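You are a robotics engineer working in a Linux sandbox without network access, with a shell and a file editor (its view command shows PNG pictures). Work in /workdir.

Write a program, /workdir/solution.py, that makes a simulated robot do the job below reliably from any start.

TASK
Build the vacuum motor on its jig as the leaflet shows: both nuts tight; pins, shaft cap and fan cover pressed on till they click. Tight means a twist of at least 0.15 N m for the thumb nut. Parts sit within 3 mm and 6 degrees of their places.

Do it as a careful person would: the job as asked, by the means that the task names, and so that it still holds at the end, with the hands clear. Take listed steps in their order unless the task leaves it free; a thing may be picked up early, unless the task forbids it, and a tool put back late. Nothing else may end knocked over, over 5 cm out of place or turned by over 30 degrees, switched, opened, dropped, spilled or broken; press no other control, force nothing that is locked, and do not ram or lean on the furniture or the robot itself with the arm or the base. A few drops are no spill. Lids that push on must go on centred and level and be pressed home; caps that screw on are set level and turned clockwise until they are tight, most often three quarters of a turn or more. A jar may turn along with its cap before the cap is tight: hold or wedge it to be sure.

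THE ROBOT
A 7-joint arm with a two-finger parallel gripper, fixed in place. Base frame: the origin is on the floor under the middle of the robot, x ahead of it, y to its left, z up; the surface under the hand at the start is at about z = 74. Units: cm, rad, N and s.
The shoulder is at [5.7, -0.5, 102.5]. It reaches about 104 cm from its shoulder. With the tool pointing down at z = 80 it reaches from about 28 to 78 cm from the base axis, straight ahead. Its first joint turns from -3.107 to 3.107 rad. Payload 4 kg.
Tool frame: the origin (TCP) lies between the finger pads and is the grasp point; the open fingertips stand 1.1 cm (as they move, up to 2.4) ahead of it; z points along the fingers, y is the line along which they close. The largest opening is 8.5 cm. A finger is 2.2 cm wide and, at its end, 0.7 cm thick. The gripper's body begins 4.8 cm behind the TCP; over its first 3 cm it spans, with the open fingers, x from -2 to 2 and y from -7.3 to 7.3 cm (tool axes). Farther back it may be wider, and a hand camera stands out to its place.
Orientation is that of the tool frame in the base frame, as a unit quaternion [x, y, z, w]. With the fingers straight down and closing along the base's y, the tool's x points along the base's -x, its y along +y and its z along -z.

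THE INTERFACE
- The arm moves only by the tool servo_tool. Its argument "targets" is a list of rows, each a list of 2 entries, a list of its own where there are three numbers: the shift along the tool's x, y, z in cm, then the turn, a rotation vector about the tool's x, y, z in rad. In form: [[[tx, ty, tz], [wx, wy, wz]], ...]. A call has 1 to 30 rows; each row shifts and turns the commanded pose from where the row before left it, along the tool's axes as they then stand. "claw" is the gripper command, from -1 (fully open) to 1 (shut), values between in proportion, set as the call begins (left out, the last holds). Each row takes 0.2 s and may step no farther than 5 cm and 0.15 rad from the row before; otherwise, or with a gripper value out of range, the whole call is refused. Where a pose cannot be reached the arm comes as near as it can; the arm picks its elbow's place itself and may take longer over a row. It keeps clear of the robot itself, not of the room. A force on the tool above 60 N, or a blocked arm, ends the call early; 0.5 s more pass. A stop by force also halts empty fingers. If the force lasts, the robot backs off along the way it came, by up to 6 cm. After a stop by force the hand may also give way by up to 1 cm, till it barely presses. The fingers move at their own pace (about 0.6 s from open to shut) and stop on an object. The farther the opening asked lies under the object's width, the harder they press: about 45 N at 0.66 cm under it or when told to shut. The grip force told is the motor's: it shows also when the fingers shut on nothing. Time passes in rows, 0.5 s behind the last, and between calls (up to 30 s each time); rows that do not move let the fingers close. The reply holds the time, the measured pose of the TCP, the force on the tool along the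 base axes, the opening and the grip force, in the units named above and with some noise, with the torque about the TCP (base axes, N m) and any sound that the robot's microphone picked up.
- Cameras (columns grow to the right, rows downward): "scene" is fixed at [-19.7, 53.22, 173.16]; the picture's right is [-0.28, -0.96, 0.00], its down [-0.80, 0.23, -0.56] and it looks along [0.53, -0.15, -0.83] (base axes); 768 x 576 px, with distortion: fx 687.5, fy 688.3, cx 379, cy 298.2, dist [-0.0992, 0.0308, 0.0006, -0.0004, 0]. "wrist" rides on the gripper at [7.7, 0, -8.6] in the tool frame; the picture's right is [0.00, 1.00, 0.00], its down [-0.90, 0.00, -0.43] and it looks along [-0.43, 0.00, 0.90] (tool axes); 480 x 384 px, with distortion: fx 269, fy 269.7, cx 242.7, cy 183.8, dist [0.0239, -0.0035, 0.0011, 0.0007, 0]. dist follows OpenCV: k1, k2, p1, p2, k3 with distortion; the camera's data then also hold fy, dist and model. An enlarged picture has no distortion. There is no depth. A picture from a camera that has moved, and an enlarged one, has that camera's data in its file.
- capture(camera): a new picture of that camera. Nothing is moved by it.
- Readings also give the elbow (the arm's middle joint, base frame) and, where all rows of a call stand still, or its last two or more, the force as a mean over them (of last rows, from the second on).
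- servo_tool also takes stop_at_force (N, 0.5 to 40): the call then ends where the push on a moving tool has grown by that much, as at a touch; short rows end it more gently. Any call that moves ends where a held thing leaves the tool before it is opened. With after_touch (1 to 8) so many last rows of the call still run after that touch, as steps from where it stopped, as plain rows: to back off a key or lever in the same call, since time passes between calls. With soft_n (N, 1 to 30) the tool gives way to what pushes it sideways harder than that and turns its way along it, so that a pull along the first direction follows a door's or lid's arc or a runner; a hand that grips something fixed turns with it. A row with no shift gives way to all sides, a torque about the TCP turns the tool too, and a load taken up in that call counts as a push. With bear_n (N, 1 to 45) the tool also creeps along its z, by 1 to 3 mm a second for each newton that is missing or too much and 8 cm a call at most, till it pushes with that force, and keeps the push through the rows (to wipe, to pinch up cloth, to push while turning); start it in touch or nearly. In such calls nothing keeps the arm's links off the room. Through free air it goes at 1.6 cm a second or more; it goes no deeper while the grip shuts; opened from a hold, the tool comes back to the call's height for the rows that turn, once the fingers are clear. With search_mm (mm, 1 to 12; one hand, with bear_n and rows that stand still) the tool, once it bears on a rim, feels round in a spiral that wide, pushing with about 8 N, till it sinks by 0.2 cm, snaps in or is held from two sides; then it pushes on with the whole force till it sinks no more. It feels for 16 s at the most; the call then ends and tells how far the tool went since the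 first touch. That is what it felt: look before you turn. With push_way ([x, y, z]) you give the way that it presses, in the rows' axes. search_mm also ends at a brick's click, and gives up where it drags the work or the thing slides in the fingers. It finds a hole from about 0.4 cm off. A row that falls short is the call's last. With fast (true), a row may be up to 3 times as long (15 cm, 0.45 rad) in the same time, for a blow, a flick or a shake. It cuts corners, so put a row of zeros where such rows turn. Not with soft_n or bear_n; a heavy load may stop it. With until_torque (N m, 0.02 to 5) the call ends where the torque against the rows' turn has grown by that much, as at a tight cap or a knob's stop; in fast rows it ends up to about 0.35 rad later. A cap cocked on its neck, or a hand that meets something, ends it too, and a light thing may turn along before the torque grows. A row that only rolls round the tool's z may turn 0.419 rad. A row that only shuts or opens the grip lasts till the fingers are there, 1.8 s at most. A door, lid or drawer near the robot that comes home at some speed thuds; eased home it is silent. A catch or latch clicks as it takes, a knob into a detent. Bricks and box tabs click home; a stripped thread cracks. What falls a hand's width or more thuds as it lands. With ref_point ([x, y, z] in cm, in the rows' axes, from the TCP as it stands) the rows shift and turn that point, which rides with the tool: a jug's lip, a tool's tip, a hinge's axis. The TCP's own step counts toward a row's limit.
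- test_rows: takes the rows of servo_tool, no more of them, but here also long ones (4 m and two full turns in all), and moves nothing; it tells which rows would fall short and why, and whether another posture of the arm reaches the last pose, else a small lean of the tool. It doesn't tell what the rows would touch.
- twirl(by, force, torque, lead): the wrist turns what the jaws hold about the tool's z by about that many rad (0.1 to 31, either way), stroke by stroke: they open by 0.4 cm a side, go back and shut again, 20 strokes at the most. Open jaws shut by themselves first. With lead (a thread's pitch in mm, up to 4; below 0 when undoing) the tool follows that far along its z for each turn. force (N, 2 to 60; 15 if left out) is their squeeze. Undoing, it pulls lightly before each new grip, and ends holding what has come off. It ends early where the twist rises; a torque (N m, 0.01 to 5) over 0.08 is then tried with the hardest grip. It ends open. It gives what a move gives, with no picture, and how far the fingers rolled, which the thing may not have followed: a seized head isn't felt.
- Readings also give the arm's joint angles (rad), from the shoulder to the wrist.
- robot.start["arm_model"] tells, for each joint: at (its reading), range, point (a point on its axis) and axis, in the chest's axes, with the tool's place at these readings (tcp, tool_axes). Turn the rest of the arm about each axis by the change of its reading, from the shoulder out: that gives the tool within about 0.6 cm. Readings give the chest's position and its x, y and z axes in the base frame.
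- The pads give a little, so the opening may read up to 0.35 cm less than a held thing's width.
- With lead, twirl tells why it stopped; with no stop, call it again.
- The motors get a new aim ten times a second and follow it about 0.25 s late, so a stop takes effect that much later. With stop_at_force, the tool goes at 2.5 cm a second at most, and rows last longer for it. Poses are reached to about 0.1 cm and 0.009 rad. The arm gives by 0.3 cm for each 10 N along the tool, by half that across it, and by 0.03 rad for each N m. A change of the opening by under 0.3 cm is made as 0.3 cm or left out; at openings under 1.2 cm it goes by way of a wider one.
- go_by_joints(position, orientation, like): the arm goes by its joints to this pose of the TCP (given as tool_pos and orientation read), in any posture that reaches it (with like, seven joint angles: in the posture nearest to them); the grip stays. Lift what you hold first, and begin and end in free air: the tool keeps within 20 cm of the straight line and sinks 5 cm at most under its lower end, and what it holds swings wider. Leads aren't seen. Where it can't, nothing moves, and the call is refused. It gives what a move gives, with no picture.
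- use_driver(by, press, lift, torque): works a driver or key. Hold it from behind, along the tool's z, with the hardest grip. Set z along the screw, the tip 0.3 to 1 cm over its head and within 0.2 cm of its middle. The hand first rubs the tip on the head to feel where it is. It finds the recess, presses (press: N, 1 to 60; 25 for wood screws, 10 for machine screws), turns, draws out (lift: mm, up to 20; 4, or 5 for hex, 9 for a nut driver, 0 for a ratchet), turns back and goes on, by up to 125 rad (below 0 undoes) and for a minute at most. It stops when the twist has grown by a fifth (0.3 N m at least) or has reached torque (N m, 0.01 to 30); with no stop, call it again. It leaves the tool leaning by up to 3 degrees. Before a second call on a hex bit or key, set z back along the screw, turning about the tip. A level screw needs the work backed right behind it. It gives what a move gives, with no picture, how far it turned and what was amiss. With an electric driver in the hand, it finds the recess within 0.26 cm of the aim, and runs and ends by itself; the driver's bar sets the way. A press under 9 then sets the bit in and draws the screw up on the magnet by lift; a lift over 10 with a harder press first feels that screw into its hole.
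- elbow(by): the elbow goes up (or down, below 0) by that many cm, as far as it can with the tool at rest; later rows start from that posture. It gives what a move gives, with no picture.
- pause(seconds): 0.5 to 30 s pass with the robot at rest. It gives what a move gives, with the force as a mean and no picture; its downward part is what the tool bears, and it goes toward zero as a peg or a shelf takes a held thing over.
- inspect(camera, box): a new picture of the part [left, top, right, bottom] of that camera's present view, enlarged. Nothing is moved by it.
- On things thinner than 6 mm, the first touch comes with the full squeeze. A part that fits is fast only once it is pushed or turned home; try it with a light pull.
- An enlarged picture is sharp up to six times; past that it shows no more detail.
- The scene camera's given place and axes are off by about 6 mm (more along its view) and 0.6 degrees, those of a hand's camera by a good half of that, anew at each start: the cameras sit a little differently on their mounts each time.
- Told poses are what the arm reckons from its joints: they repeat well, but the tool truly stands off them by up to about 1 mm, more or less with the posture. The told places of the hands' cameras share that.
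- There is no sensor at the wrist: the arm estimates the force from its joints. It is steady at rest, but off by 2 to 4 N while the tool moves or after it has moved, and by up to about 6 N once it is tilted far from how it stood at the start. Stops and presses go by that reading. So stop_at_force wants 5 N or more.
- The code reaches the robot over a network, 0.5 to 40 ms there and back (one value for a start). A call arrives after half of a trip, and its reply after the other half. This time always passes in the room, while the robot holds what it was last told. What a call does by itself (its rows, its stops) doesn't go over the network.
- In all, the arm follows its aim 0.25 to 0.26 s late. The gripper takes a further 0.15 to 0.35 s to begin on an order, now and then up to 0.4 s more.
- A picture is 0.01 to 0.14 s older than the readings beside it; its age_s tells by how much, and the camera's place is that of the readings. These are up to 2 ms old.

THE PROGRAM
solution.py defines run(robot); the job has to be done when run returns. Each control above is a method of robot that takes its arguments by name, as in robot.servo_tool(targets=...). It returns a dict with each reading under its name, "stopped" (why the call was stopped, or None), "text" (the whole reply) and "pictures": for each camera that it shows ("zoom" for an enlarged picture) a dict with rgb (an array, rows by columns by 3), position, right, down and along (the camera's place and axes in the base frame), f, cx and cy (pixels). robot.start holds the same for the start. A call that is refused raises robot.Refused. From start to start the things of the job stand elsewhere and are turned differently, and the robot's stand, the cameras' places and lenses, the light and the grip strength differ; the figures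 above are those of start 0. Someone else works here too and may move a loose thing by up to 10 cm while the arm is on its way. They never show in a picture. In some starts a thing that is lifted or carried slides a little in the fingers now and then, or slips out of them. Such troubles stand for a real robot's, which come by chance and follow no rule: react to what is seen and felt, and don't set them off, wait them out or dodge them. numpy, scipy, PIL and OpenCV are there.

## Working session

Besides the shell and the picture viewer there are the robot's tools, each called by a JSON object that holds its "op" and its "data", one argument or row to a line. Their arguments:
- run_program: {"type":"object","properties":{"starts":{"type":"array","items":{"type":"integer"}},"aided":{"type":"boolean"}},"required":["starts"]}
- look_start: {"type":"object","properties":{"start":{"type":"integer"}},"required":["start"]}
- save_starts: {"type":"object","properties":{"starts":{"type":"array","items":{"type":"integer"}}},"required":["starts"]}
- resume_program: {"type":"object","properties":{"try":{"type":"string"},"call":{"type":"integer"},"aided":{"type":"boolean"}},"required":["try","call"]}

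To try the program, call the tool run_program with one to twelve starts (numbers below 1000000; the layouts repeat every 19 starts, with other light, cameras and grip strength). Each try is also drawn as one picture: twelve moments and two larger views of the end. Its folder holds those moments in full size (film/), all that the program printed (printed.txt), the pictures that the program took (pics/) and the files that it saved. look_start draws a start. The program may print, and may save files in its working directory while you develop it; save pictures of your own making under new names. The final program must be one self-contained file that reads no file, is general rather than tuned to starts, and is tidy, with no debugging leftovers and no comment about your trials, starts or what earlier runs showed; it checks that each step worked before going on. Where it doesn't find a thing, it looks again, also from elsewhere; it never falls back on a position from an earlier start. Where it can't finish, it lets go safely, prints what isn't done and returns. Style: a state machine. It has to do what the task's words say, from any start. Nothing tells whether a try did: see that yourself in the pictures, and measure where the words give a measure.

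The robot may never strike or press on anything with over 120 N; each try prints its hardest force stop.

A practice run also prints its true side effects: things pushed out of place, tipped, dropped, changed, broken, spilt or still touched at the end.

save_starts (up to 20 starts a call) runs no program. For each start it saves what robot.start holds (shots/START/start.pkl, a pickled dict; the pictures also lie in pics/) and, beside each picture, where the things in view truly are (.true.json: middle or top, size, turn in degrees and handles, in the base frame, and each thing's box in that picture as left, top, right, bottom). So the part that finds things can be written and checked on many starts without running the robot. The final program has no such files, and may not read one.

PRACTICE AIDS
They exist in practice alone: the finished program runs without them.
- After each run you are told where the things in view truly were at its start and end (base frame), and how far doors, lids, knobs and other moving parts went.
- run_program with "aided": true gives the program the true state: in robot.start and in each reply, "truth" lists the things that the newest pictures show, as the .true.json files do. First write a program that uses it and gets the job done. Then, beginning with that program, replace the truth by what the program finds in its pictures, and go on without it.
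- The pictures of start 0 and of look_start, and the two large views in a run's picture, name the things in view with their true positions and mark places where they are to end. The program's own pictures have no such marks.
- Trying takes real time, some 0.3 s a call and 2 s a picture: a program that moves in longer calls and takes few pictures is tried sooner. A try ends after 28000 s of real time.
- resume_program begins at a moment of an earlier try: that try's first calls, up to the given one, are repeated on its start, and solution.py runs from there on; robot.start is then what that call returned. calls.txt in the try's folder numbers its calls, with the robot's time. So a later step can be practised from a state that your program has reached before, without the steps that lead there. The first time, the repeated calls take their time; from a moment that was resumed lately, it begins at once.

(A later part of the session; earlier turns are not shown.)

```bash
cd /workdir; cat dev/m8_bench.py dev/m9_plan.py
```

```text
from m7_arm import *


# ---------------------------------------------------------------- what is known of the bench

LARGE = (BRACKET, IMPELLER, COVER, FRAME, STATOR, ROTOR, SEAL)
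SMALL = (HOLDER, HOLDER, BEARING, BEARING, NUT, NUT, SPACER, COLLAR, CAP, PIN, PIN)
LIKELY = 0.22
HALVES = ((15, 10, 265, 210), (215, 10, 465, 210))
RINGS = ([(40, 42, 0.0), (60, 42, 0.0), (84, 46, 0.4)], [(93, 48, 0.5), (70, 42, 0.1), (49, 42, 0.0)])
FARTHEST_LEFT = 1.3
MAP_CORNER, MAP_SIZE, MAP_CELL = np.array([-60.0, -120.0]), (380, 480), 0.5
TABLE_TOP = 74.0
CELLS = np.dstack([np.moveaxis(np.indices(MAP_SIZE), 0, -1) * MAP_CELL + MAP_CORNER, np.full(MAP_SIZE, TABLE_TOP)])


class Bench:
    """Keeps track of the fixtures, the loose parts and the parts that are built in."""

    def __init__(self, arm):
        self.arm, self.floor = arm, TABLE_TOP
        self.jig = self.stand = self.leaflet = None
        self.loose, self.built, self.missing = [], [], list(LARGE + SMALL)
        self.ghosts, self.shunned = [], []
        self.table = np.zeros(MAP_SIZE, bool)

    def things(self, but=None):
        return [thing for thing in [self.jig, self.stand, self.leaflet] + self.built + self.loose
                if thing not in (None, but)]

    # ------------------------------------------------------------ getting about

    def route(self, goal, lifts):
        """Poses and joint angles that take the hand, and what it holds, from over its place to over the goal."""
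        arm, things = self.arm, self.things(but=self.arm.held)

        def free(tool, margin):
            load = arm.held and Thing(arm.held.kind, tool @ inverse(arm.pose) @ arm.held.pose)
            if load and (gap_between(load, things, margin) < margin or load.skin[:, 2].min() < self.floor + margin):
                return False
            return clearance(tool, arm.opening, things, self.floor + margin, margin) >= margin

        for margin in (2.0, 0.6):
            for lift in lifts:
                height = max(arm.aim[2, 3], goal[2, 3]) + lift
                up, over = (raised(tool, max(height - tool[2, 3], 0)) for tool in (arm.aim, goal))
                first = arm.joints + joints_for(up, arm.joints) - joints_for(arm.aim, arm.joints)
                across, angles = joint_path(up, first, over, joints_for(over, joints_for(goal)))
                ends = straight_path(up, arm.aim, 2.0)[:-1] + straight_path(over, goal, 2.0)[:-1]
                if all(free(tool, margin) for tool in across[1:]) and all(free(tool, 0.01) for tool in ends):
                    return across, angles
        raise Trouble("the arm finds no way there")

    def travel(self, goal):
        """Goes up, across and down to the goal: by rows where the arm is at ease, else by its joints."""
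        arm = self.arm
        for attempt, lifts in enumerate(((-50, -6, 0, 3, 6, 10, 14, 19, 25), (3, 6, 10, 14, 19, 25), (12, 18, 25))):
            across, angles = self.route(goal, lifts)
            if not attempt and angles[:, 5].min() > 0.5 and abs(angles[0, 2]) < 0.45:
                stopped = arm.run(rows_through([arm.aim] + across + [goal]))
            else:
                stopped = apart(arm.aim, across[0]) > 0.1 and arm.move(across[0], within=2.0)
                legs = 1 + int(np.abs(angles[-1] - angles[0])[:6].max() / 0.9)
                for k in np.linspace(0, len(across) - 1, legs + 1).round().astype(int)[1:]:
                    stopped = stopped or arm.swing(across[k], angles[k])
                stopped = stopped or (apart(arm.aim, goal) > 0.1 and arm.move(goal))
            if not stopped and apart(arm.pose, goal) < 0.6:
                return
        raise Trouble("the arm does not get there")

    def can_look_from(self, tool):
        joints, things = joints_for(tool), self.things(but=self.arm.held)
        return slack(joints) > 0 and joints[5] > 0.2 and clearance(tool, self.arm.opening, things, self.floor + 2, 2) >= 2

    def view(self, point, distance, swing=0.0, slant=0.0):
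        """Takes the camera to where it looks at the point, as nearly in the way asked as arm and room allow."""
        bearing = heading(point - SHOULDER)
        ways = [(abs(more) + abs(aside) * 0.6 + back / 25, more, aside, back) for back in (0, 6, 14)
                for more in (0, 0.15, 0.3, 0.45, 0.6, 0.8, -0.2) for aside in (0, -0.4, 0.4, -0.9, 0.9, -1.5, 1.5)]
        for _, more, aside, back in sorted(ways):
            tool = self.arm.view_pose(point, distance + back, bearing + np.clip(swing + aside, -2.2, 2.2), slant + more)
            if self.can_look_from(tool):
                return self.travel(tool)
        raise Trouble("the camera can't get there")

    def outlooks(self, thing):
        """The close views that can be had of the thing: a cost, the way from it to the camera and the tool's pose."""
        arm, bearing, found = self.arm, heading(thing.middle - SHOULDER), []
        points, distance = carry(thing.pose, thinned(thing.kind.edges, 40)[:, :3]), 19 + 1.1 * thing.kind.radius
        for swing in (0.0, -0.7, 0.7, -1.4, 1.4, -2.1, 2.1):
            for slant in (-0.3, 0.0, 0.25, 0.5, 0.75, 1.0):
                for back in (0, 7, 15):
                    tool = arm.view_pose(thing.middle, distance + back, bearing + swing, slant)
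                    if self.can_look_from(tool):
                        eye = (tool @ arm.mount)[:3, 3]
                        cost = 0.12 * abs(swing) + back / 20 + 0.5 * max(0.6 - joints_for(tool)[5], 0)
                        found.append((cost, in_sight(points, eye, self.things(but=thing) + [thing]).mean(), eye, tool))
                        break
        if not found:
            raise Trouble(f"the camera can't get to the {thing.kind.name}")
        most = max(shown for _, shown, _, _ in found) + 0.01
        return [(cost + 2 * (1 - shown / most), unit(eye - thing.middle), tool) for cost, shown, eye, tool in found]

    def look_round(self, point, swing, slant):
        """Pictures of what lies round the point."""
        self.view(point, 38, swing, slant)
        return [self.arm.picture(box=box) for box in HALVES]

    # ------------------------------------------------------------ looking over the whole bench

    def sweep(self, offset=0.0):
        """Pictures of the table from arcs round the robot."""
        stops, pictures = [], []
        for k, bearing in enumerate(np.arange(FARTHEST_LEFT - offset, -1.6, -0.46)):
            for radius, distance, slant in RINGS[k % 2]:
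                point = SHOULDER * [1, 1, 0] + radius * level(bearing) + self.floor * Z
                if np.linalg.norm(CELLS[self.table] - point, axis=1).min(initial=np.inf) < 5:
                    stops.append((point, distance, 0.0, slant))
        for stop in stops:
            try:
                self.view(*stop)
            except Trouble:
                continue
            pictures += [self.arm.picture(box=box) for box in HALVES]
        return [picture for picture in pictures if np.mean(picture.colours["mat"] > 0.5) > 0.1]

    def map_table(self, pictures):
        """Finds the table's outline from where the mat shows."""
        mat = np.any([picture.read(picture.colours["mat"], picture.project(CELLS)) > 0.6 for picture in pictures], axis=0)
        labels, count = ndimage.label(ndimage.binary_opening(mat, iterations=3))
        largest = labels == 1 + np.argmax(np.bincount(labels.ravel(), minlength=count + 2)[1:])
        outline = cv2.convexHull(np.argwhere(largest)[:, ::-1].astype(np.int32))
        self.table = cv2.fillConvexPoly(np.zeros(MAP_SIZE, np.uint8), outline, 1) > 0

    def find_leaflet(self, picture):
        """Finds the leaflet, which the arm has to keep clear of, by its outline and by the mat before its foot."""
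        feet, best = CELLS[::3, ::3].reshape(-1, 1, 3), (0.0, None)
        face, outline = thinned(LEAFLET.skin, 30), rectangle((-21.1, 21.1), (0, 30), 0)[::2]
        for yaw in np.arange(0, 2 * np.pi, 0.08):
            place, before = spin(Z, yaw) @ LEAFLET_TILT, carry(spin(Z, yaw), line((-20, -3, 0), (20, -3, 0), 8)[:, :3])
            near = feet[picture.read(picture.colours["mat"], picture.project(feet + before)).mean(1) > 0.4]
            near = near[picture.read(picture.colours["mat"], picture.project(near + carry(place, face)), 1).mean(1) < 0.3]
            if len(near):
                points = near + carry(place, outline[:, :3])
                normals = picture.normals(points, carry(place, outline[:, 3:]))
                scores = picture.agreement(picture.project(points), normals, 2.5).mean(1)
                best = max(best, (scores.max(), pose(near[scores.argmax(), 0]) @ place), key=lambda pair: pair[0])
        if best[0] > LIKELY:
            self.leaflet = Thing(LEAFLET, best[1])
            self.leaflet.pose, _ = fit(self.leaflet, [picture], (1.0, 1.0, 0.1, 0, 0, 0.04))

    def find_fixtures(self, pictures):
        for name, kind in (("jig", JIG), ("stand", STAND)):
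            found = sightings(kind, pictures, self.floor, self.things())
            if getattr(self, name) is None and found and found[0][0] > LIKELY:
                setattr(self, name, found[0][1])
        return self.jig is not None and self.stand is not None

    def find_missing(self, pictures, fallen=False):
        """Looks in the pictures for the parts whose places aren't known; with fallen, however they may lie."""
        for group in [[kind] for kind in LARGE] + [list(dict.fromkeys(SMALL))]:
            found = []
            for kind in (kind for kind in group if kind in self.missing):
                rests = range(len(kind.rests)) if fallen else (0,)
                found += sightings(kind, pictures, self.floor, self.things(), rests)
                if fallen or kind.radius < 2:
                    for shelf, height in self.shelves():
                        found += sightings(kind, pictures, height, self.things(), rests, shelf)
            for score, thing in sorted(found, key=lambda pair: -pair[0]):
                taken = self.things() + [ghost for ghost in self.ghosts if ghost.kind is thing.kind]
                if score > LIKELY and thing.kind in self.missing and not any(overlap(thing, other) for other in taken):
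                    self.missing.remove(thing.kind)
                    self.loose.append(thing)

    def lose(self, thing):
        """Takes note that the part isn't where it was thought to be."""
        self.loose.remove(thing)
        self.missing.append(thing.kind)

    def review(self, pictures):
        """Brings what is known of the loose parts in line with new pictures."""
        for thing in list(self.loose):
            shots = [shot for shot in best_shots(thing, pictures) if shot.inside(shot.project(thing.skin)).all()
                     and in_sight(thing.skin, shot.eye[:3, 3], self.things(but=thing) + [shot.hand]).mean() > 0.7]
            if shots and fit(thing, shots, (0.2, 0.2, 0.03, 0, 0, 0.05), self.things())[1] < LIKELY:
                self.lose(thing)
        self.find_missing(pictures, fallen=True)

    def shelves(self):
        """The flat things on which a small part may lie, each with the height of its top."""
        tops = {JIG: PLATE_TOP, STAND: 3.15, FRAME: 0.6, BRACKET: 2.08, IMPELLER: 1.0}
        return [(thing, thing.pose[2, 3] + tops[thing.kind]) for thing in self.things() if thing.kind in tops]

    def calibrate(self, earlier):
        """Looks at the jig from several sides, which tells both where it is and how the camera sits on the hand;
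        puts the earlier pictures right."""
        arm, jig, pictures = self.arm, self.jig, []
        for swing, slant in ((1.7, 0.0), (1.0, 0.5), (0.0, 0.35), (0.0, -0.3), (-1.0, 0.5), (-1.7, 0.0)):
            self.view(jig.middle, 29, swing, slant)
            pictures.append(arm.picture_of(jig, 1.2))
        jig.pose, error = fit_mount(jig, pictures, self.things())
        arm.settle_mount(error)
        self.floor = jig.pose[2, 3]
        for picture in earlier:
            picture.eye = picture.eye @ error
        self.stand.pose, _ = fit(self.stand, best_shots(self.stand, earlier), (0.5, 0.5, 0.05, 0, 0, 0.1), self.things())
from m8_bench import *


# ---------------------------------------------------------------- how each part can be held

class Grip:
    """A way to hold a part. The pads close along y of frame and touch the patch that xs and zs span in it.

    lowest: how far down the upright part the fingertips may reach where it is built in; None for a grip that only
    serves to move it. flat: the pads meet faces that lie one way only, not a cylinder round the part's axis.
    play: how far the part may hang askew between the pads.
    """

    def __init__(self, width, xs, zs, lowest=None, frame=UPRIGHT, flat=False, play=0.01):
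        self.width, self.lowest, self.frame, self.flat, self.play = width, lowest, frame, flat, play
        self.patch = np.array([(x, 0, z) for x in np.unique(np.linspace(*xs, 5)) for z in np.linspace(*zs, 7)])


ENDWISE, CROSSWISE = spin(X, np.pi / 2), spin(Z, np.pi / 2)
GRIPS = {
    FRAME: [Grip(2.08, (3.3, 5.4), (1.8, 4.1), 1.0, flat=True)],
    BEARING: [Grip(2.47, (0, 0), (0.05, 0.75), 0.27)],
    STATOR: [Grip(5.8, (-1.5, 1.5), (1.3, 3.7), 1.0, CROSSWISE, flat=True), Grip(5.8, (0, 0), (3.85, 4.55), flat=True)],
    ROTOR: [Grip(0.8, (0, 0), (11.8, 13.7), 11.0), Grip(3.96, (0, 0), (4.7, 7.4), 3.7)],
    HOLDER: [Grip(2.0, (1.3, 2.3), (0.1, 1.3), 1.05, flat=True), Grip(1.4, (-1.2, -0.4), (0.1, 1.3), flat=True),
             Grip(1.4, (-2.6, -1.8), (0.1, 1.3), flat=True),
             Grip(5.8, (-0.5, 0.5), (0.3, 1.1), None, shift(-0.5) @ CROSSWISE, flat=True)],
    PIN: [Grip(1.17, (0, 0), (1.7, 2.55), 1.62), Grip(1.17, (0, 0), (1.6, 2.55), 0.85),
          Grip(2.6, (0, 0), (-0.1, 0.1), None, shift(z=1.3) @ ENDWISE)],
    BRACKET: [Grip(3.54, (0, 0), (2.2, 2.9), 2.25)],
    NUT: [Grip(2.14, (0, 0), (0.9, 1.6), 1.1)],
    SPACER: [Grip(1.7, (0, 0), (0.1, 0.9), 0.2)],
    IMPELLER: [Grip(3.56, (0, 0), (1.2, 2.05), 1.2)],
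    COLLAR: [Grip(1.48, (0, 0), (0.3, 0.85), 0.45)],
    CAP: [Grip(1.4, (0, 0), (0.8, 1.8), 0.7), Grip(2.0, (-0.4, 0.4), (-0.4, 0.4), None, shift(z=1.0) @ ENDWISE)],
    COVER: [Grip(4.34, (0, 0), (4.5, 5.4), 4.45)],
    SEAL: [Grip(0.92, (0, 0), (0.1, 0.9), 0.5, shift(y=2.42), play=0.08)],
}


class Target:
    """Where a part is to go next. goals are pairs of a pose and its cost; way is the side from which the part comes,
    in its own axes. entry: how far from the goal it meets what takes it, 0 on the mat. release: how far from the goal
    the fingers let it go. step: the leaflet's step, if the part is built in there."""

    def __init__(self, goals, grips, way=Z, entry=0.0, release=0.0, step=None):
        self.goals, self.grips, self.way, self.entry, self.release, self.step = goals, grips, way, entry, release, step


class Grasp:
    """A grip with the tool's pose on the part."""

    def __init__(self, grip, tool, cost):
        self.grip, self.tool, self.cost = grip, tool, cost
        self.opening = min(grip.width + 1.0, WIDEST)
        self.let_go = max(grip.width + 0.5, 1.3)


class Move:
    """A part's way from where it lies to one of a target's goals."""

    def __init__(self, thing, grasp, target, goal, cost):
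        self.thing, self.grasp, self.target, self.goal, self.cost = thing, grasp, target, goal, cost
        self.sighted = np.eye(4)


def turns_of(period, step=np.pi / 12):
    """The turns about z by multiples of the period, or in small steps all round where there is none."""
    return [spin(Z, angle) for angle in np.arange(0, 2 * np.pi - 0.01, period or step)]


def seat_pads(grip, frame, axes, limits):
    """Where the TCP goes so that the pads bear best on the patch, and how well they do (0 to 1).

    Each limit is a direction and the least level along it that the fingertips may reach."""
    patch, tip = carry(frame, grip.patch), tip_of(grip.width)
    middle = patch.mean(0)
    flat = (patch - middle) @ axes
    x, depth = (grid.ravel() for grid in np.meshgrid(np.arange(-1.5, 1.51, 0.05), np.arange(-0.4, 2.0, 0.05)))
    offsets = np.column_stack([x, np.zeros_like(x), tip - depth])
    corners = np.vstack([tip_corners(grip.width), tip_corners(min(grip.width + 1.0, WIDEST))])
    allowed = np.ones(len(x), bool)
    for way, least in limits:
        allowed &= middle @ way + (corners @ axes.T @ way).min() - offsets @ axes.T @ way >= least
    if not allowed.any():
        return None, 0.0
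    x, depth = x[allowed], depth[allowed]
    within = np.minimum(PAD - np.abs(x[:, None] + flat[:, 0]), depth[:, None] - flat[:, 2])
    bite = np.sqrt(np.clip(within / 0.6, 0, 1)).mean(1)
    best = np.argmax(bite - 0.02 * np.abs(x) - 0.01 * depth)
    return middle - axes @ offsets[allowed][best], bite[best]


def awkwardness(tool):
    """A cost for the hand's tilt and for a strained posture; endless where the arm can't be there."""
    tilt = np.arccos(np.clip(-tool[2, 2], -1, 1))
    if tilt > 1.35:
        return np.inf
    joints = joints_for(tool)
    strain = 0.08 * joints[6] ** 2 + 0.5 * max(0.4 - joints[5], 0) + 2 * max(joints[3] - 2.1, joints[5] - 1.45, 0)
    return tilt ** 2 + strain if slack(joints) >= 0 else np.inf


def grasps_of(thing, target):
    """All the ways to take the thing where it lies that also let it be put at the target."""
    floor, axis = thing.skin[:, 2].min(), thing.pose[:3, :3] @ target.way
    for grip in target.grips:
        lowest = grip.lowest if target.entry else (thing.kind.skin @ target.way).min() + 0.15
        limits = [(Z, floor + 0.15), (axis, thing.pose[:3, 3] @ axis + lowest)]
        for own_turn in turns_of(thing.kind.period * grip.flat):
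            frame = thing.pose @ own_turn @ grip.frame
            slope = abs(frame[2, 1])
            for roll in (0.0, -0.25, 0.25) if grip.flat and not target.entry else (0.0,):
                for pitch in np.radians(np.arange(0, 360, 15)) if slope < 0.55 else ():
                    for flip in (0.0, np.pi) if grip.flat else (0.0,):
                        axes = frame[:3, :3] @ turn(Y * pitch) @ turn(Z * flip) @ turn(X * roll)
                        if -axes[2, 2] > 0.22 and axes[:, 2] @ axis < 0.01:
                            place, bite = seat_pads(grip, frame, axes, limits)
                            if bite > 0.12:
                                cost = 0.8 * (1 - bite) + 3 * abs(roll) + 1.5 * slope + 0.5 * (grip.lowest is None)
                                yield Grasp(grip, inverse(thing.pose) @ pose(place, axes), cost)


class Planner:
    """Weighs the ways to move one thing among the others."""

    def __init__(self, bench, thing, others):
        self.bench, self.thing, self.others, self.known = bench, thing, others, {}

    def strain(self, tool):
        """A cost for the arm's posture, and for a pose at which something has gone wrong before."""
        key = tuple(np.round(tool[:3].ravel(), 1) + 0.0)
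            self.known[key] = awkwardness(tool) + sum(0.4 + 1.5 * (np.abs(old - tool)[:3, :3].max() < 0.45)
                                                      for old in self.bench.shunned if apart(old, tool) < 3)

    def crowding(self, tool, grip, opening, steps, things):
        """A cost for coming near things at that pose and on the way to it."""
        key = (grip, opening, len(things), *np.round(tool[:3].ravel(), 1) + 0.0)
            gap = clearance(tool, grip.width, self.others, self.bench.floor, 0.4)
            for step in steps:
                if gap > 0.06:
                    gap = min(gap, clearance(pose(step) @ tool, opening, things, self.bench.floor, 0.4))
            self.known[key] = 3 * (0.4 - gap) if gap > 0.06 else np.inf

    def taking(self, grasp):
        return self.crowding(self.thing.pose @ grasp.tool, grasp.grip, grasp.opening, [0 * Z, 1.5 * Z, 4 * Z],
                             self.others + [self.thing])

    def putting(self, grasp, target, goal):
        back = goal[:3, :3] @ target.way * (target.entry - target.release + 1.0)
        return self.crowding(goal @ pose(target.way * target.release) @ grasp.tool, grasp.grip, grasp.let_go,
                             [0 * Z, back / 2, back, 4 * Z], self.others)

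    def best(self, target, held=None):
        """The best move to the target, or None; held is the grasp where the fingers have the thing already."""
        choices, short = [], pose(target.way * target.release)
        for grasp in [held] if held else grasps_of(self.thing, target):
            first = 0.0 if held else grasp.cost + self.strain(self.thing.pose @ grasp.tool)
            if np.isfinite(first):
                choices += [(first + cost + self.strain(goal @ short @ grasp.tool), grasp, goal)
                            for goal, cost in target.goals]
        best, least = None, np.inf
        for cost, grasp, goal in sorted(choices, key=lambda choice: choice[0]):
            if cost >= least:
                break
            cost += 0.0 if held else self.taking(grasp)
            if cost < least:
                cost += self.putting(grasp, target, goal)
            if cost < least:
                best, least = Move(self.thing, grasp, target, goal, cost), cost
        return best

    def hardship(self):
        """The cost of the easiest way to pick the thing up."""
        thing, least = self.thing, np.inf
        grasps = grasps_of(thing, Target([], GRIPS[thing.kind], thing.pose[2, :3]))
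        costs = [(grasp.cost + self.strain(thing.pose @ grasp.tool), grasp) for grasp in grasps]
        for cost, grasp in sorted(costs, key=lambda pair: pair[0]):
            if cost < least:
                least = min(least, cost + self.taking(grasp))
        return least

    def halt(self, target):
        """The best move of the thing, as it lies, to a free place from which it can go on to the target, or None;
        and the cost of going on from there."""
        thing, known = self.thing, {}

        def onward(goal):
            axis = goal[:3, 2] if thing.kind.period == 0 else goal[:3, :2].ravel()
            key = (*np.round(carry(goal, thing.kind.middle)), *np.round(axis, 1) + 0.0)
            if key not in known:
                move = Planner(self.bench, Thing(thing.kind, goal), self.others).best(target)
                known[key] = move.cost if move else np.inf
            return known[key]

        halt = on_the_mat(self.bench, thing, thing.pose)
        halt.goals = [(goal, cost + 2 * min(onward(goal), 8.0)) for goal, cost in halt.goals]
        move = self.best(halt)
        return move, onward(move.goal) if move else np.inf


def free_spots(bench, thing, count=4):
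    """Places on the mat, handy to the arm and with room round them, other than where the thing lies."""
    cells = CELLS[::3, ::3].reshape(-1, 3)
    reach = np.linalg.norm((cells - SHOULDER)[:, :2], axis=1)
    size = np.linalg.norm((thing.skin - thing.middle)[:, :2], axis=1).max()
    edge = ndimage.distance_transform_edt(bench.table)[::3, ::3].ravel() * MAP_CELL - size
    usable = (reach > 40) & (reach < 70) & (edge > 3) & (np.linalg.norm(cells - thing.middle, axis=1) > 5)
    usable &= np.abs(heading((cells - SHOULDER).T)) < FARTHEST_LEFT
    cells, reach, room = cells[usable], reach[usable], edge[usable]
    for other in bench.things(but=thing):
        room = np.minimum(room, np.min([other.distance(cells + Z * z) for z in (0.5, 1.7, 5.0)], axis=0) - size)
    costs = (0.25 * np.maximum(6 - room, 0) + ((reach - 54) / 16) ** 2
             + 0.1 * np.maximum(20 + size - np.linalg.norm(cells - bench.jig.middle, axis=1), 0)
             + np.linalg.norm(cells - thing.middle, axis=1) / 100)
    spots = []
    for k in np.argsort(costs):
        if room[k] > 1.2 and all(np.linalg.norm(cells[k] - spot) > 6 for spot, _ in spots):
            spots.append((np.append(cells[k, :2], bench.floor), costs[k]))
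        if len(spots) == count:
            break
    return spots


def on_the_mat(bench, thing, rest):
    """The target of putting the thing down somewhere free, to lie as in the pose rest."""
    rest = thing.kind.settled(pose(axes=rest[:3, :3]))
    goals = [(pose(spot) @ yaw @ rest, cost) for spot, cost in free_spots(bench, thing)
             for yaw in turns_of(0.0, np.pi / 6)]
    return Target(goals, GRIPS[thing.kind], rest[2, :3])
```

```bash
cd /workdir; cat dev/ma_build.py
```

```text
from m9_plan import *


# ---------------------------------------------------------------- the skills

SEEN = 0.35
ON_TABLE = np.array([0.4, 0.4, 0.04, 0.0, 0.0, 0.16])
ON_JIG = np.array([0.07, 0.07, 0.04, 0.0, 0.0, 0.01])
IN_PLACE = np.array([0.15, 0.15, 0.3, 0.04, 0.04, 0.03])
ASKEW = np.array([1.0, 1.0, 0.8, 0.15, 0.15, 0.15])
IN_HAND = np.array([0.1, 0.06, 0.015, 0.0, 0.025, 0.01])
SLID = np.array([0.5, 0.05, 0.5, 0.03, 0.25, 0.12])
PRESS_FACES = {BEARING: (0.8, 1.3), PIN: (2.59, 0.0), CAP: (2.0, 0.0), COVER: (4.3, 4.9), SEAL: (0.95, 4.8)}
HARDEST_PRESS = 50.0
NUT_LEAD, NUT_TORQUE = 0.8, 0.25


class Worker:
    """Looks at, takes, puts in and fastens one part."""

    def __init__(self, arm, bench):
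        self.arm, self.bench = arm, bench
        self.grip = self.tracing = None

    def locate(self, thing):
        """Looks at a loose part from close by, and if need be from another side; tells whether it is there."""
        outlooks = sorted(self.bench.outlooks(thing), key=lambda look: look[0] + 1.5 * angle_between(look[1], Z))
        aside = [look for look in outlooks if angle_between(look[1], outlooks[0][1]) > 0.35]
        for _, _, tool in outlooks[:1] + aside[:1]:
            self.bench.travel(tool)
            place, borne = fit(thing, [self.arm.picture_of(thing, 1.5)], ON_TABLE, self.bench.things())
            if borne > SEEN:
                thing.pose = place
                return True
        return False

    def take(self, thing, grasp):
        arm, bench, name = self.arm, self.bench, thing.kind.name
        arm.open_to(grasp.opening)
        bench.travel(raised(thing.pose @ grasp.tool, 4.0))
        place, borne = fit(thing, [arm.picture_of(thing)], ON_TABLE * 0.4, bench.things())
        if borne < SEEN:
            raise Trouble(f"the {name} doesn't show under the fingers")
        thing.pose, goal = place, place @ grasp.tool
        if arm.move(shift(z=1.5) @ goal, within=0.5, stop_at_force=15) or arm.move(goal, 0.15, 0.5, stop_at_force=12):
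            raise Trouble(f"the fingers met something on their way to the {name}")
        arm.open_to(0.0)
        aside = (inverse(arm.pose) @ thing.pose @ grasp.tool)[1, 3]
        thing.pose, self.grip, self.tracing = pose(-aside * arm.pose[:3, 1]) @ thing.pose, grasp.grip, thing.kind
        if abs(arm.opening - grasp.grip.width + 0.05) > 0.33 or self.look_in_hand(thing)[0] < SEEN:
            arm.open_to(grasp.opening)
            raise Trouble(f"the fingers did not get the {name}")
        arm.held, arm.held_width = thing, grasp.grip.width

    def lift(self):
        """Lifts the held part clear of what it lay on or stood in."""
        thing, others = self.arm.held, self.bench.things(but=self.arm.held)
        clear = (z for z in (3, 5, 8, 11, 14) if gap_between(Thing(thing.kind, shift(z=z) @ thing.pose), others, 1) > 0.3)
        self.arm.rise(next(clear, 3))

    def look_in_hand(self, thing):
        """Measures how the part sits in the fingers, going by how it looked there before. Gives how well the picture
        bears that out, and whether the part has slid."""
        arm, before, play = self.arm, thing.pose, np.array([0, 0, 0, self.grip.play, 0, 0])
        pictures, pads = [arm.picture_of(thing, 1.2)], arm.pose @ shift(z=tip_of(self.grip.width) - 0.6)
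        trace = Thing(self.tracing, thing.pose)
        place, borne = fit(trace, pictures, SLID + play, about=pads)
        if borne > fit(trace, pictures, IN_HAND / 4, about=pads)[1] + 0.15:
            thing.pose = place
        ray = carry(inverse(pads), pictures[0].eye[:3, 3])
        along_ray = pads @ spin(Y, np.arctan2(-ray[0], -ray[2]))
        thing.pose, borne = fit(thing, pictures, IN_HAND + play, about=along_ray)
        if borne > SEEN:
            self.tracing = traced(thing, pictures[0])
        change = step_of(inverse(pads) @ thing.pose @ inverse(before) @ pads)
        return borne, np.linalg.norm(change[:3]) > 0.3 or np.linalg.norm(change[3:]) > 0.1

    def sight(self, things, pictures):
        """The small motion that brings things which stand together in line with the pictures."""
        others = [other for other in self.bench.things() if other not in things]
        motion, borne = fit(Thing(Assembly(things), np.eye(4)), pictures, ON_JIG, others)
        return motion if borne > SEEN else np.eye(4)

    def tool_for(self, target, goal, height):
        """The tool's pose that has the held part that far from its goal."""
        return goal @ pose(target.way * height) @ inverse(self.arm.held.pose) @ self.arm.pose

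    def insert(self, target, goal):
        """Takes the held part in, feeling round for the way if it catches; tells whether it got there."""
        arm, way = self.arm, goal[:3, :3] @ target.way
        end, depth = target.release or -0.4, target.entry - target.release
        enough = target.entry + 0.15 if depth < 0.3 else target.release + min(0.3, depth / 4)

        def height():
            return offsets(arm.held.pose, goal, target.way)[0]

        for above, pace in ((1.1, 0.6), (0.4, 0.4)):
            if height() > target.entry + above:
                arm.move(self.tool_for(target, goal, target.entry + above), pace=pace, stop_at_force=15)
        arm.run(straight_path(arm.aim, self.tool_for(target, goal, end), 0.3), stop_at_force=10)
        if not target.entry:
            return height() < 0.45
        for search in ({},) if depth < 0.5 else ({}, {"search_mm": 3}, {"search_mm": 5}):
            for _ in range(3):
                before = height()
                if before > enough:
                    arm.bear(-way, 12, 0.4 if search else 1.0, **search)
                if height() > before - 0.15:
                    break
                if height() > enough:
                    arm.feel(way * (end - height()), 10, 0.3)
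        return height() < enough and offsets(arm.held.pose, goal, target.way)[1] < 0.4

    def let_go(self, grasp):
        self.arm.open_to(grasp.let_go)
        self.arm.move(raised(self.arm.aim, 4.0), within=1.0, pace=1.5)

    def screw(self):
        """Runs the held nut down its rod; tells whether it is tight, so that a second try turns it no farther."""
        arm, self.arm.held = self.arm, None
        for _ in range(7):
            reply = arm.note(arm.robot.twirl(by=31.0, lead=NUT_LEAD, torque=NUT_TORQUE))
            if "torque" in (reply["stopped"] or "") and reply["fingers rolled"] < 0.5:
                return True
        return False

    def press(self, thing, goal, clicks):
        """Presses the part down with the fingertips, harder and harder, till it clicks or sits and sinks no more."""
        arm, bench, (face, opening) = self.arm, self.bench, PRESS_FACES[thing.kind]
        point, others, heard = carry(goal, Z * face), bench.things(but=thing), arm.clicks
        tools = [pose(point + Z * tip_of(opening), hand_axes(heading(point - SHOULDER) + yaw))
                 for yaw in np.linspace(-2.4, 2.4, 49)]
        tool = max(tools, key=lambda tool: min(clearance(shift(z=z) @ tool, opening, others, bench.floor, 0.5)
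                                               for z in (0.3, 2, 5)) - 0.3 * awkwardness(tool))
        over = max(thing.pose[2, 3] - goal[2, 3], 0) + 0.7
        arm.open_to(opening)
        bench.travel(shift(z=over + 4) @ tool)
        arm.move(shift(z=over + 0.7) @ tool, stop_at_force=10)
        arm.move(shift(z=over) @ tool, pace=0.4, stop_at_force=10)
        arm.feel(-Z * (over + 0.4), 8, 0.3)
        heights, pushed = [np.inf, np.inf], np.zeros(3)
        for _ in range(18):
            off, force = arm.pose[:3, 3] - tool[:3, 3], np.array(arm.reply["wrist_force"])
            heights.append(off[2])
            seated = not clicks and heights[-1] < 0.22 and heights[-3] - heights[-1] < 0.06
            if seated or arm.clicks > heard or force[2] > HARDEST_PRESS:
                break
            way = (0.015 * force - 0.5 * off) * [1, 1, 0] - 0.3 * Z
            if arm.creep(way)["stopped"]:
                pushed = np.zeros(3)
                break
            pushed = pushed + way
        arm.creep(0.6 * Z - pushed, 0.5)
        arm.open_to(opening + 0.6)
        arm.rise(3.0)

    def examine(self, thing, goal, target, base):
        """Looks at a part that was put on base, from two sides. Gives the motion that brings base in line with the
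        pictures, and the part's pose in them; None for that where it doesn't show near its goal."""
        bench, pictures = self.bench, []
        outlooks = bench.outlooks(thing)
        pairs = [(a[0] + b[0] - 1.5 * min(angle_between(a[1], b[1]), 0.75), a[2], b[2]) for a in outlooks for b in outlooks]
        for tool in sorted(min(pairs, key=lambda pair: pair[0])[1:], key=lambda tool: apart(tool, self.arm.pose)):
            bench.travel(tool)
            pictures.append(self.arm.picture_of(thing, max(4.5 - thing.kind.radius, 1.0)))
        motion, others = self.sight(base, pictures), bench.things(but=thing)
        guesses = [Thing(thing.kind, motion @ goal @ pose(target.way * height))
                   for height in np.linspace(0, target.entry, 2 + int(target.entry))]
        fits = [fit(guess, pictures, IN_PLACE, others) for guess in guesses]
        if max(borne for _, borne in fits) < 0.5:
            fits += [fit(Thing(thing.kind, fit(guess, pictures, ASKEW, others)[0]), pictures, IN_PLACE, others)
                     for guess in guesses]
        place, borne = max(fits, key=lambda pair: pair[1])
        return motion, place if borne > SEEN else None
```

```bash
cd /workdir; cat dev/mb_job.py
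```

```text
from ma_build import *


# ---------------------------------------------------------------- the leaflet's steps

class Step:
    """One part to build in. place is its pose on the end frame; way, entry and release are those of its Target.

    finish: what makes it fast: "press", "click" (pressed till it clicks) or "screw".
    """

    def __init__(self, name, kind, place, entry, release=0.0, way=Z, finish=None):
        self.name, self.kind, self.place, self.entry, self.release = name, kind, place, entry, release
        self.way, self.finish = way, finish


HALF_TURN = spin(Z, np.pi)
STEPS = [
    Step("end frame", FRAME, shift(), 1.2),
    Step("lower bearing", BEARING, shift(z=0.9), 0.62, 0.45, finish="press"),
    Step("stator", STATOR, shift(z=4.35), 6.6),
    Step("rotor", ROTOR, shift(z=0.5), 8.5),
    Step("first brush holder", HOLDER, shift(*PIN_HOLE, 2.36), 4.2, way=X),
    Step("second brush holder", HOLDER, HALF_TURN @ shift(*PIN_HOLE, 2.36), 4.2, way=X),
    Step("first lock pin", PIN, shift(*PIN_HOLE, 2.66), 1.5, 0.55, finish="click"),
    Step("second lock pin", PIN, shift(*-PIN_HOLE, 2.66), 1.5, 0.55, finish="click"),
    Step("fan bracket", BRACKET, shift(z=8.2), 4.6),
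    Step("upper bearing", BEARING, shift(z=10.5), 3.9, 0.5, finish="press"),
    Step("first thumb nut", NUT, shift(*ROD, 10.29), 1.4, 0.2, finish="screw"),
    Step("second thumb nut", NUT, shift(*-ROD, 10.29), 1.4, 0.2, finish="screw"),
    Step("spacer", SPACER, shift(z=11.3), 3.1),
    Step("impeller", IMPELLER, shift(z=12.3), 2.1),
    Step("collar", COLLAR, shift(z=12.5), 1.9, 1.55),
    Step("shaft cap", CAP, shift(z=13.42), 1.0, 0.45, finish="click"),
    Step("fan cover", COVER, shift(z=10.0), 4.6, 0.3, finish="click"),
    Step("inlet seal", SEAL, shift(z=14.38), 1.1, 0.75, finish="press"),
]
MOST_SETBACKS, MOST_MOVES = 7, 14


class Job:
    """The state machine. Each state is a method that does its part and returns the next state; where something
    goes wrong, it raises Trouble, which leads to the state recover."""

    def __init__(self, robot):
        self.robot, self.arm = robot, Arm(robot)
        self.bench = Bench(self.arm)
        self.worker = Worker(self.arm, self.bench)
        self.todo = list(STEPS)
        self.in_the_way = []
        self.part = self.move = self.lost = self.trouble = None
        self.setbacks = self.moves = self.presses = self.clicks = 0
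        self.surveyed = self.tight = False

    def run(self, state):
        while state:
            try:
                state = state()
            except (Trouble, self.robot.Refused) as trouble:
                print(f"{self.todo[0].name}: {trouble}")
                self.trouble, self.setbacks = trouble, self.setbacks + 1
                state = self.recover if self.setbacks < MOST_SETBACKS + 3 else None
        print("Not done: " + ", ".join(step.name for step in self.todo) if self.todo else "The motor is built.")

    # ------------------------------------------------------------ what the states go by

    @property
    def base(self):
        """The things on which the present move puts its part."""
        if self.move.target.step:
            return self.bench.built or [self.bench.jig]
        return [self.bench.stand]

    def place_of(self, step):
        frame = self.bench.built[0].pose if self.bench.built else self.bench.jig.pose @ shift(z=PLATE_TOP)
        return frame @ step.place

    def target_for(self, part):
        """Where the part goes next: into the work, or first to where it stands the right way up."""
        kind, up = part.kind, part.pose[2, 2]
        if up > 0.8:
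            step = next(step for step in self.todo if step.kind is kind)
            goals = [(self.place_of(step) @ own_turn, 0.0) for own_turn in turns_of(kind.period)]
            return Target(goals, GRIPS[kind][:1], step.way, step.entry, step.release, step)
        if up > -0.5 and kind in (ROTOR, PIN):
            return self.socket(kind)
        return on_the_mat(self.bench, part, UPRIGHT if up > -0.5 else LYING)

    def socket(self, kind):
        """The target of standing the rotor or a pin in the stand, so that it can be taken from above."""
        seats, entry, release = ([(*SOCKET, 0.42)], 2.8, 0.0) if kind is ROTOR else ([(*at, 1.65) for at in PIN_RESTS], 1.5, 0.8)
        seats = [self.bench.stand.pose @ shift(*seat) for seat in seats]
        others = [other for other in self.bench.loose if other is not self.part]
        goals = [(seat @ own_turn, 0.0) for seat in seats for own_turn in turns_of(0.0)
                 if gap_between(Thing(kind, seat), others, 0.2) >= 0.2]
        return Target(goals, GRIPS[kind][1:2], Z, entry, release)

    def hinders(self, part):
        """Whether the part lies where the work will be, or would be hard to take once the work has grown."""
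        bench, fixtures = self.bench, [thing for thing in self.bench.things() if thing not in self.bench.loose]
        work = [Thing(step.kind, self.place_of(step)) for step in STEPS]
        before = work[:max(k for k, step in enumerate(STEPS) if step.kind is part.kind)]
        return bool(before) and (gap_between(part, work, 1.5) < 1.5 or Planner(bench, part, fixtures + before).hardship()
                                 > Planner(bench, part, fixtures).hardship() + 0.6)

    def blocker(self, target):
        """The loose part that most likely keeps the present one from getting to the target."""
        bench, part = self.bench, self.part
        spots = np.array([part.middle] + [goal[:3, 3] for goal, _ in target.goals[:1]])
        near = sorted((other for other in bench.loose if other not in self.in_the_way + [part]),
                      key=lambda other: other.distance(spots).min())[:4]
        for gone in [[other] for other in near] + [near[:2], near]:
            planner = Planner(bench, part, [thing for thing in bench.things(but=part) if thing not in gone])
            if gone and (planner.best(target) or np.isfinite(planner.halt(target)[1])):
                return gone[0]
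        raise Trouble(f"there is no way to move the {part.kind.name}")

    def lose(self, part):
        self.lost = part
        self.bench.lose(part)
        return self.search

    # ------------------------------------------------------------ the states

    def survey(self):
        """Finds the fixtures and the parts, and measures the camera against the jig."""
        bench, pictures = self.bench, []
        for offset in (0.0, 0.23):
            overview = self.arm.overview()
            if bench.leaflet is None:
                bench.find_leaflet(overview)
            bench.map_table(pictures + [overview])
            pictures += bench.sweep(offset)
            if not bench.find_fixtures(pictures):
                continue
            if self.arm.mounts is not None:
                bench.calibrate(pictures)
            bench.find_missing(pictures)
            if bench.leaflet and not bench.missing:
                break
        if not bench.find_fixtures(pictures):
            raise Trouble("the jig and its stand don't show")
        bench.map_table(pictures)
        self.in_the_way, self.surveyed = [part for part in bench.loose if self.hinders(part)], True
        return self.choose

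    def choose(self):
        """Settles which part is handled next."""
        bench, self.move = self.bench, None
        if not self.todo:
            return None
        self.in_the_way = [part for part in self.in_the_way if part in bench.loose]
        place = self.place_of(self.todo[0])
        parts = self.in_the_way[-1:] or [part for part in bench.loose if part.kind is self.todo[0].kind]
        if not parts:
            return self.search
        self.part = self.part if self.part in parts else min(parts, key=lambda part: apart(part.pose, place))
        return self.locate

    def locate(self):
        if self.worker.locate(self.part):
            return self.plan
        self.bench.ghosts.append(self.part)
        return self.lose(self.part)

    def search(self):
        """Looks for a part that has gone: round where it was last, from several sides, then all over the bench."""
        bench, lost, self.lost = self.bench, self.lost, None
        kind = lost.kind if lost else self.todo[0].kind
        point, count = lost and np.append(lost.middle[:2], bench.floor), bench.missing.count(kind)
        looks = [(bench.look_round, point, *way) for way in ((0.0, 0.0), (1.5, 0.2), (-1.5, 0.2))] if lost else []
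        for look, *how in looks + [(bench.sweep, 0.16 * (self.setbacks % 3))]:
            known = list(bench.loose)
            bench.review(look(*how))
            if not bench.built:
                self.in_the_way += [part for part in bench.loose if part not in known and self.hinders(part)]
            if bench.missing.count(kind) < count:
                return self.choose
        bench.ghosts.clear()
        raise Trouble(f"the {kind.name} doesn't show anywhere")

    def plan(self):
        """Plans the part's next move: straight on, by way of a handier place, or after a neighbour has made room."""
        part, self.moves = self.part, self.moves + 1
        if self.moves > MOST_MOVES + 3 * len(self.bench.loose) * (not self.bench.built):
            return self.give_up
        planner, target = Planner(self.bench, part, self.bench.things(but=part)), self.target_for(part)
        move = None if part in self.in_the_way else planner.best(target)
        if move is None or move.cost > (1.8 if target.step else 3.0 if target.entry else 4.0):
            halt, onward = planner.halt(target)
            if part in self.in_the_way or onward + 1.2 < (move.cost if move else np.inf):
                move = halt
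        if move is None:
            self.in_the_way.append(self.blocker(target))
            return self.choose
        self.move, self.presses, self.tight, self.clicks = move, 0, False, self.arm.clicks
        return self.grasp

    def grasp(self):
        move = self.move
        self.worker.take(self.part, move.grasp)
        height, aside, _ = offsets(self.part.pose, move.goal, move.target.way)
        if move.target.step and aside < 0.3 and -0.5 < height < move.target.entry - 0.3:
            return self.insert
        self.worker.lift()
        return self.carry

    def carry(self):
        """Takes the part over its goal, and looks there at both."""
        arm, bench, worker = self.arm, self.bench, self.worker
        for _ in range(3):
            move = self.move
            bench.travel(worker.tool_for(move.target, move.goal, move.target.entry + 2.0))
            borne, slid = worker.look_in_hand(self.part)
            if borne < LIKELY:
                raise Trouble(f"the {self.part.kind.name} doesn't show as it was taken")
            if not slid:
                break
            held = Grasp(move.grasp.grip, inverse(self.part.pose) @ arm.pose, 0.0)
            other = Planner(bench, self.part, bench.things(but=self.part)).best(move.target, held)
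            if other is None:
                raise Trouble(f"the {self.part.kind.name} has slid too far in the fingers")
            move.grasp, move.goal = held, other.goal
        if move.target.entry:
            move.sighted = worker.sight(self.base, [arm.picture(Assembly(self.base).skin)])
        return self.insert

    def insert(self):
        move = self.move
        if not self.worker.insert(move.target, move.sighted @ move.goal):
            raise Trouble(f"the {self.part.kind.name} doesn't go in" if move.target.entry else "the place isn't free")
        return self.release

    def release(self):
        step = self.move.target.step
        if step and step.finish == "screw":
            self.tight = self.worker.screw()
            self.arm.rise(5.0)
        else:
            self.worker.let_go(self.move.grasp)
        if self.move.target.entry:
            return self.check
        self.part.pose = self.move.goal
        if self.part in self.in_the_way:
            self.in_the_way.remove(self.part)
        return self.choose

    def check(self):
        """Looks at how the part sits, and goes on, presses it, or takes it up again."""
        part, move, step = self.part, self.move, self.move.target.step
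        motion, place = self.worker.examine(part, move.goal, move.target, self.base)
        if place is None:
            self.setbacks += 1
            return self.lose(part)
        part.pose = inverse(motion) @ place
        if not step:
            part.pose = place
            return self.plan
        height, aside, tilt = offsets(part.pose, move.goal, step.way)
        self.follow(motion)
        if aside > 0.25 or tilt > 0.09:
            raise Trouble(f"the {part.kind.name} sits askew")
        if step.finish in ("press", "click"):
            silent = step.finish == "click" and self.arm.clicks == self.clicks
            if self.presses < 3 and (not self.presses or silent or height > 0.2):
                return self.press
        if height > 0.28 or (step.finish == "screw" and not self.tight):
            raise Trouble(f"the {part.kind.name} isn't home")
        return self.accept

    def follow(self, motion):
        """Takes over how far the work has shifted and turned within its play on the jig."""
        if self.bench.built:
            motion = shift(*motion[:2, 3]) @ spin(Z, heading(motion[:3, 0]))
            for thing in self.bench.built + [self.part]:
                thing.pose = motion @ thing.pose
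            self.move.goal = motion @ self.move.goal

    def press(self):
        self.presses += 1
        self.worker.press(self.part, self.move.goal, self.todo[0].finish == "click")
        return self.check

    def accept(self):
        bench, part, step = self.bench, self.part, self.todo.pop(0)
        off = inverse(self.move.goal) @ part.pose
        part.pose = self.move.goal @ (UPRIGHT if bench.built else shift(*off[:2, 3]) @ spin(Z, heading(off[:3, 0])))
        bench.loose.remove(part)
        bench.built.append(part)
        bench.shunned.clear()
        self.setbacks = self.moves = 0
        print(f"{step.name}: done")
        return self.choose

    def recover(self):
        """Gets the hand clear after a setback, and settles where to go on from."""
        arm, move, part = self.arm, self.move, self.part
        if move and not isinstance(self.trouble, Dropped):
            self.bench.shunned.append(arm.pose)
        if arm.held:
            height, aside, _ = offsets(part.pose, move.goal, move.target.way)
            if aside < 1.5 and height < move.target.entry + 1.0:
                arm.move(pose(move.goal[:3, :3] @ move.target.way * (move.target.entry + 1.5 - height)) @ arm.aim, 1.0, 1.0)
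            again = move.target.entry and self.setbacks % 3 and self.setbacks < MOST_SETBACKS
            return self.carry if again else self.put_down
        arm.rise(4.0)
        if self.setbacks >= MOST_SETBACKS:
            return self.give_up
        if not self.surveyed:
            return self.survey
        if isinstance(self.trouble, Dropped):
            self.bench.ghosts.clear()
            near = move.target.step and offsets(part.pose, move.goal, Z)[1] < 6
            return self.check if near else self.lose(part)
        return self.choose

    def put_down(self):
        """Sets the held part down where it can be taken afresh; where no such place can be reached, straight down."""
        bench, part = self.bench, self.part
        held = Grasp(self.move.grasp.grip, inverse(part.pose) @ self.arm.pose, 0.0)
        targets = ([self.socket(part.kind)] if part.kind in (ROTOR, PIN) else []) + [
            on_the_mat(bench, part, rest @ own_turn) for rest in part.kind.rests[:2]
            for own_turn in (turns_of(0.0, np.pi / 6) if abs(rest[2, 2]) < 0.5 else [UPRIGHT])]
        moves = [move for target in targets if (move := Planner(bench, part, bench.things(but=part)).best(target, held))]
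        if moves and self.setbacks <= MOST_SETBACKS:
            move = self.move = min(moves, key=lambda move: move.cost)
            bench.travel(self.worker.tool_for(move.target, move.goal, move.target.entry + 2.0))
            self.worker.insert(move.target, move.goal)
        else:
            self.arm.feel(-Z * (self.arm.pose[2, 3] - bench.floor), 8)
        self.worker.let_go(held)
        return self.give_up if self.setbacks >= MOST_SETBACKS else self.choose

    def give_up(self):
        self.arm.rise(6.0)
        return None


def run(robot):
    job = Job(robot)
    job.run(job.survey)
```

```bash
cd /workdir; cat dev/use.sh; cat solution.py; ls dev; ls runs | tail -12; ls runs/034_start23 | head -20; cat dev/lg.sh; cat dev/sm.py; df -h /workdir | tail -1
```

```text
#!/bin/bash
# use.sh "args to dbg.start"
cat > /workdir/solution.py <<EOT
import sys; sys.path.insert(0,'/workdir/dev')
import dbg
def run(robot): dbg.start(robot${1:+,$1})
EOT
import sys; sys.path.insert(0,'/workdir/dev')
import dbg
def run(robot): dbg.start(robot)
__pycache__
benches
build.py
calib0.py
dbg.py
delta0.npy
ed.py
fake.py
leaf.py
lg.sh
look.py
m1_geometry.py
m2_shapes.py
m3_parts.py
m4_vision.py
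m5_finder.py
m6_hand.py
m7_arm.py
m8_bench.py
m9_plan.py
ma_build.py
mb_job.py
meas.py
meas2.py
meas3.py
meas4.py
mkb.py
mont.py
old_m9.py
old_ma.py
old_vision.py
sm.py
sv.py
t1.py
tf.py
tf2.py
tl.py
tp.py
tp2.py
tp3.py
use.sh
util.py
x0.py
x1.py
031_start0
031_start5
032_start19
032_start20
032_start21
032_start22
033_start20
034_start23
034_start24
034_start25
034_start26
034_start40
calls.txt
film
film.png
fits
log.txt
pics
printed.txt
solution.py
states
#!/bin/bash
# compact log of a run
f=$(ls -d /workdir/runs/${1}* | tail -1)/log.txt
grep -v -E "^   TEXT|^#[0-9]+ servo [0-9]+  t .* q   $|claw|go_by 0.*\]  $|_force': 1[25]\}.* q   $|^SAVED" $f | sed -E "s/ q +$//; s/stopped in row ([0-9]+): the force on the tool changed.*/TOUCH row \1/; s/\{'stop_at_force': ([0-9]+)\}/saf\1/; s/ t [0-9.]+ / /; s/'push_way': [^]]*\]//; s/ +/ /g" | cut -c1-${2:-220}
"""sm.py NNN [start] [-v]: compact summary of runs"""
import sys,glob,re
v='-v' in sys.argv; a=[x for x in sys.argv[1:] if x!='-v']
for d in sorted(glob.glob('/workdir/runs/%s_start%s'%(a[0],a[1] if len(a)>1 else '*'))):
    try: L=open(d+'/log.txt').read().split('\n')
    except FileNotFoundError: print(d,'no log'); continue
    t=[re.search(r' t ([0-9.]+) ',l) for l in L if l.startswith('#')]; t=[x.group(1) for x in t if x]
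    done=[l for l in L if l.startswith('SAY') and l.endswith(': done')]
    print('==',d.split('/')[-1],'done',len(done),'t',t[-1] if t else 0)
    call='0'
    for i,l in enumerate(L):
        if l.startswith('#'): call=l.split()[0]
        if l.startswith('CRASH'): print('\n'.join(L[i:i+30][-14:]))
        elif l.startswith('SAY') and not l.endswith(': done'): print(call,l[4:110])
        elif l.startswith('SURVEY'): print(re.sub(' +',' ',l[:330]) if v else re.sub(' +',' ',l[l.index('missing'):].split('leaf')[0]))
        elif l.startswith('STATE search'): print(call,'search',l.split('[')[1])
        elif l.startswith('PLAN') and (v or '-> mat' in l and 'shaft cap' not in l): print(call,re.sub(' +',' ',l[5:]))
        elif v and l.startswith(('CHECK','FOUND')): print(call,l[:200])
        elif l.startswith('#') and re.search('REFUSED|short|blocked|above|limit|thud|crack',l): print(re.sub(' +',' ',l[:12]+' '+l[l.find(' t '):])[:260])
/dev/vda        252G  3.4G   78G   5% /
```

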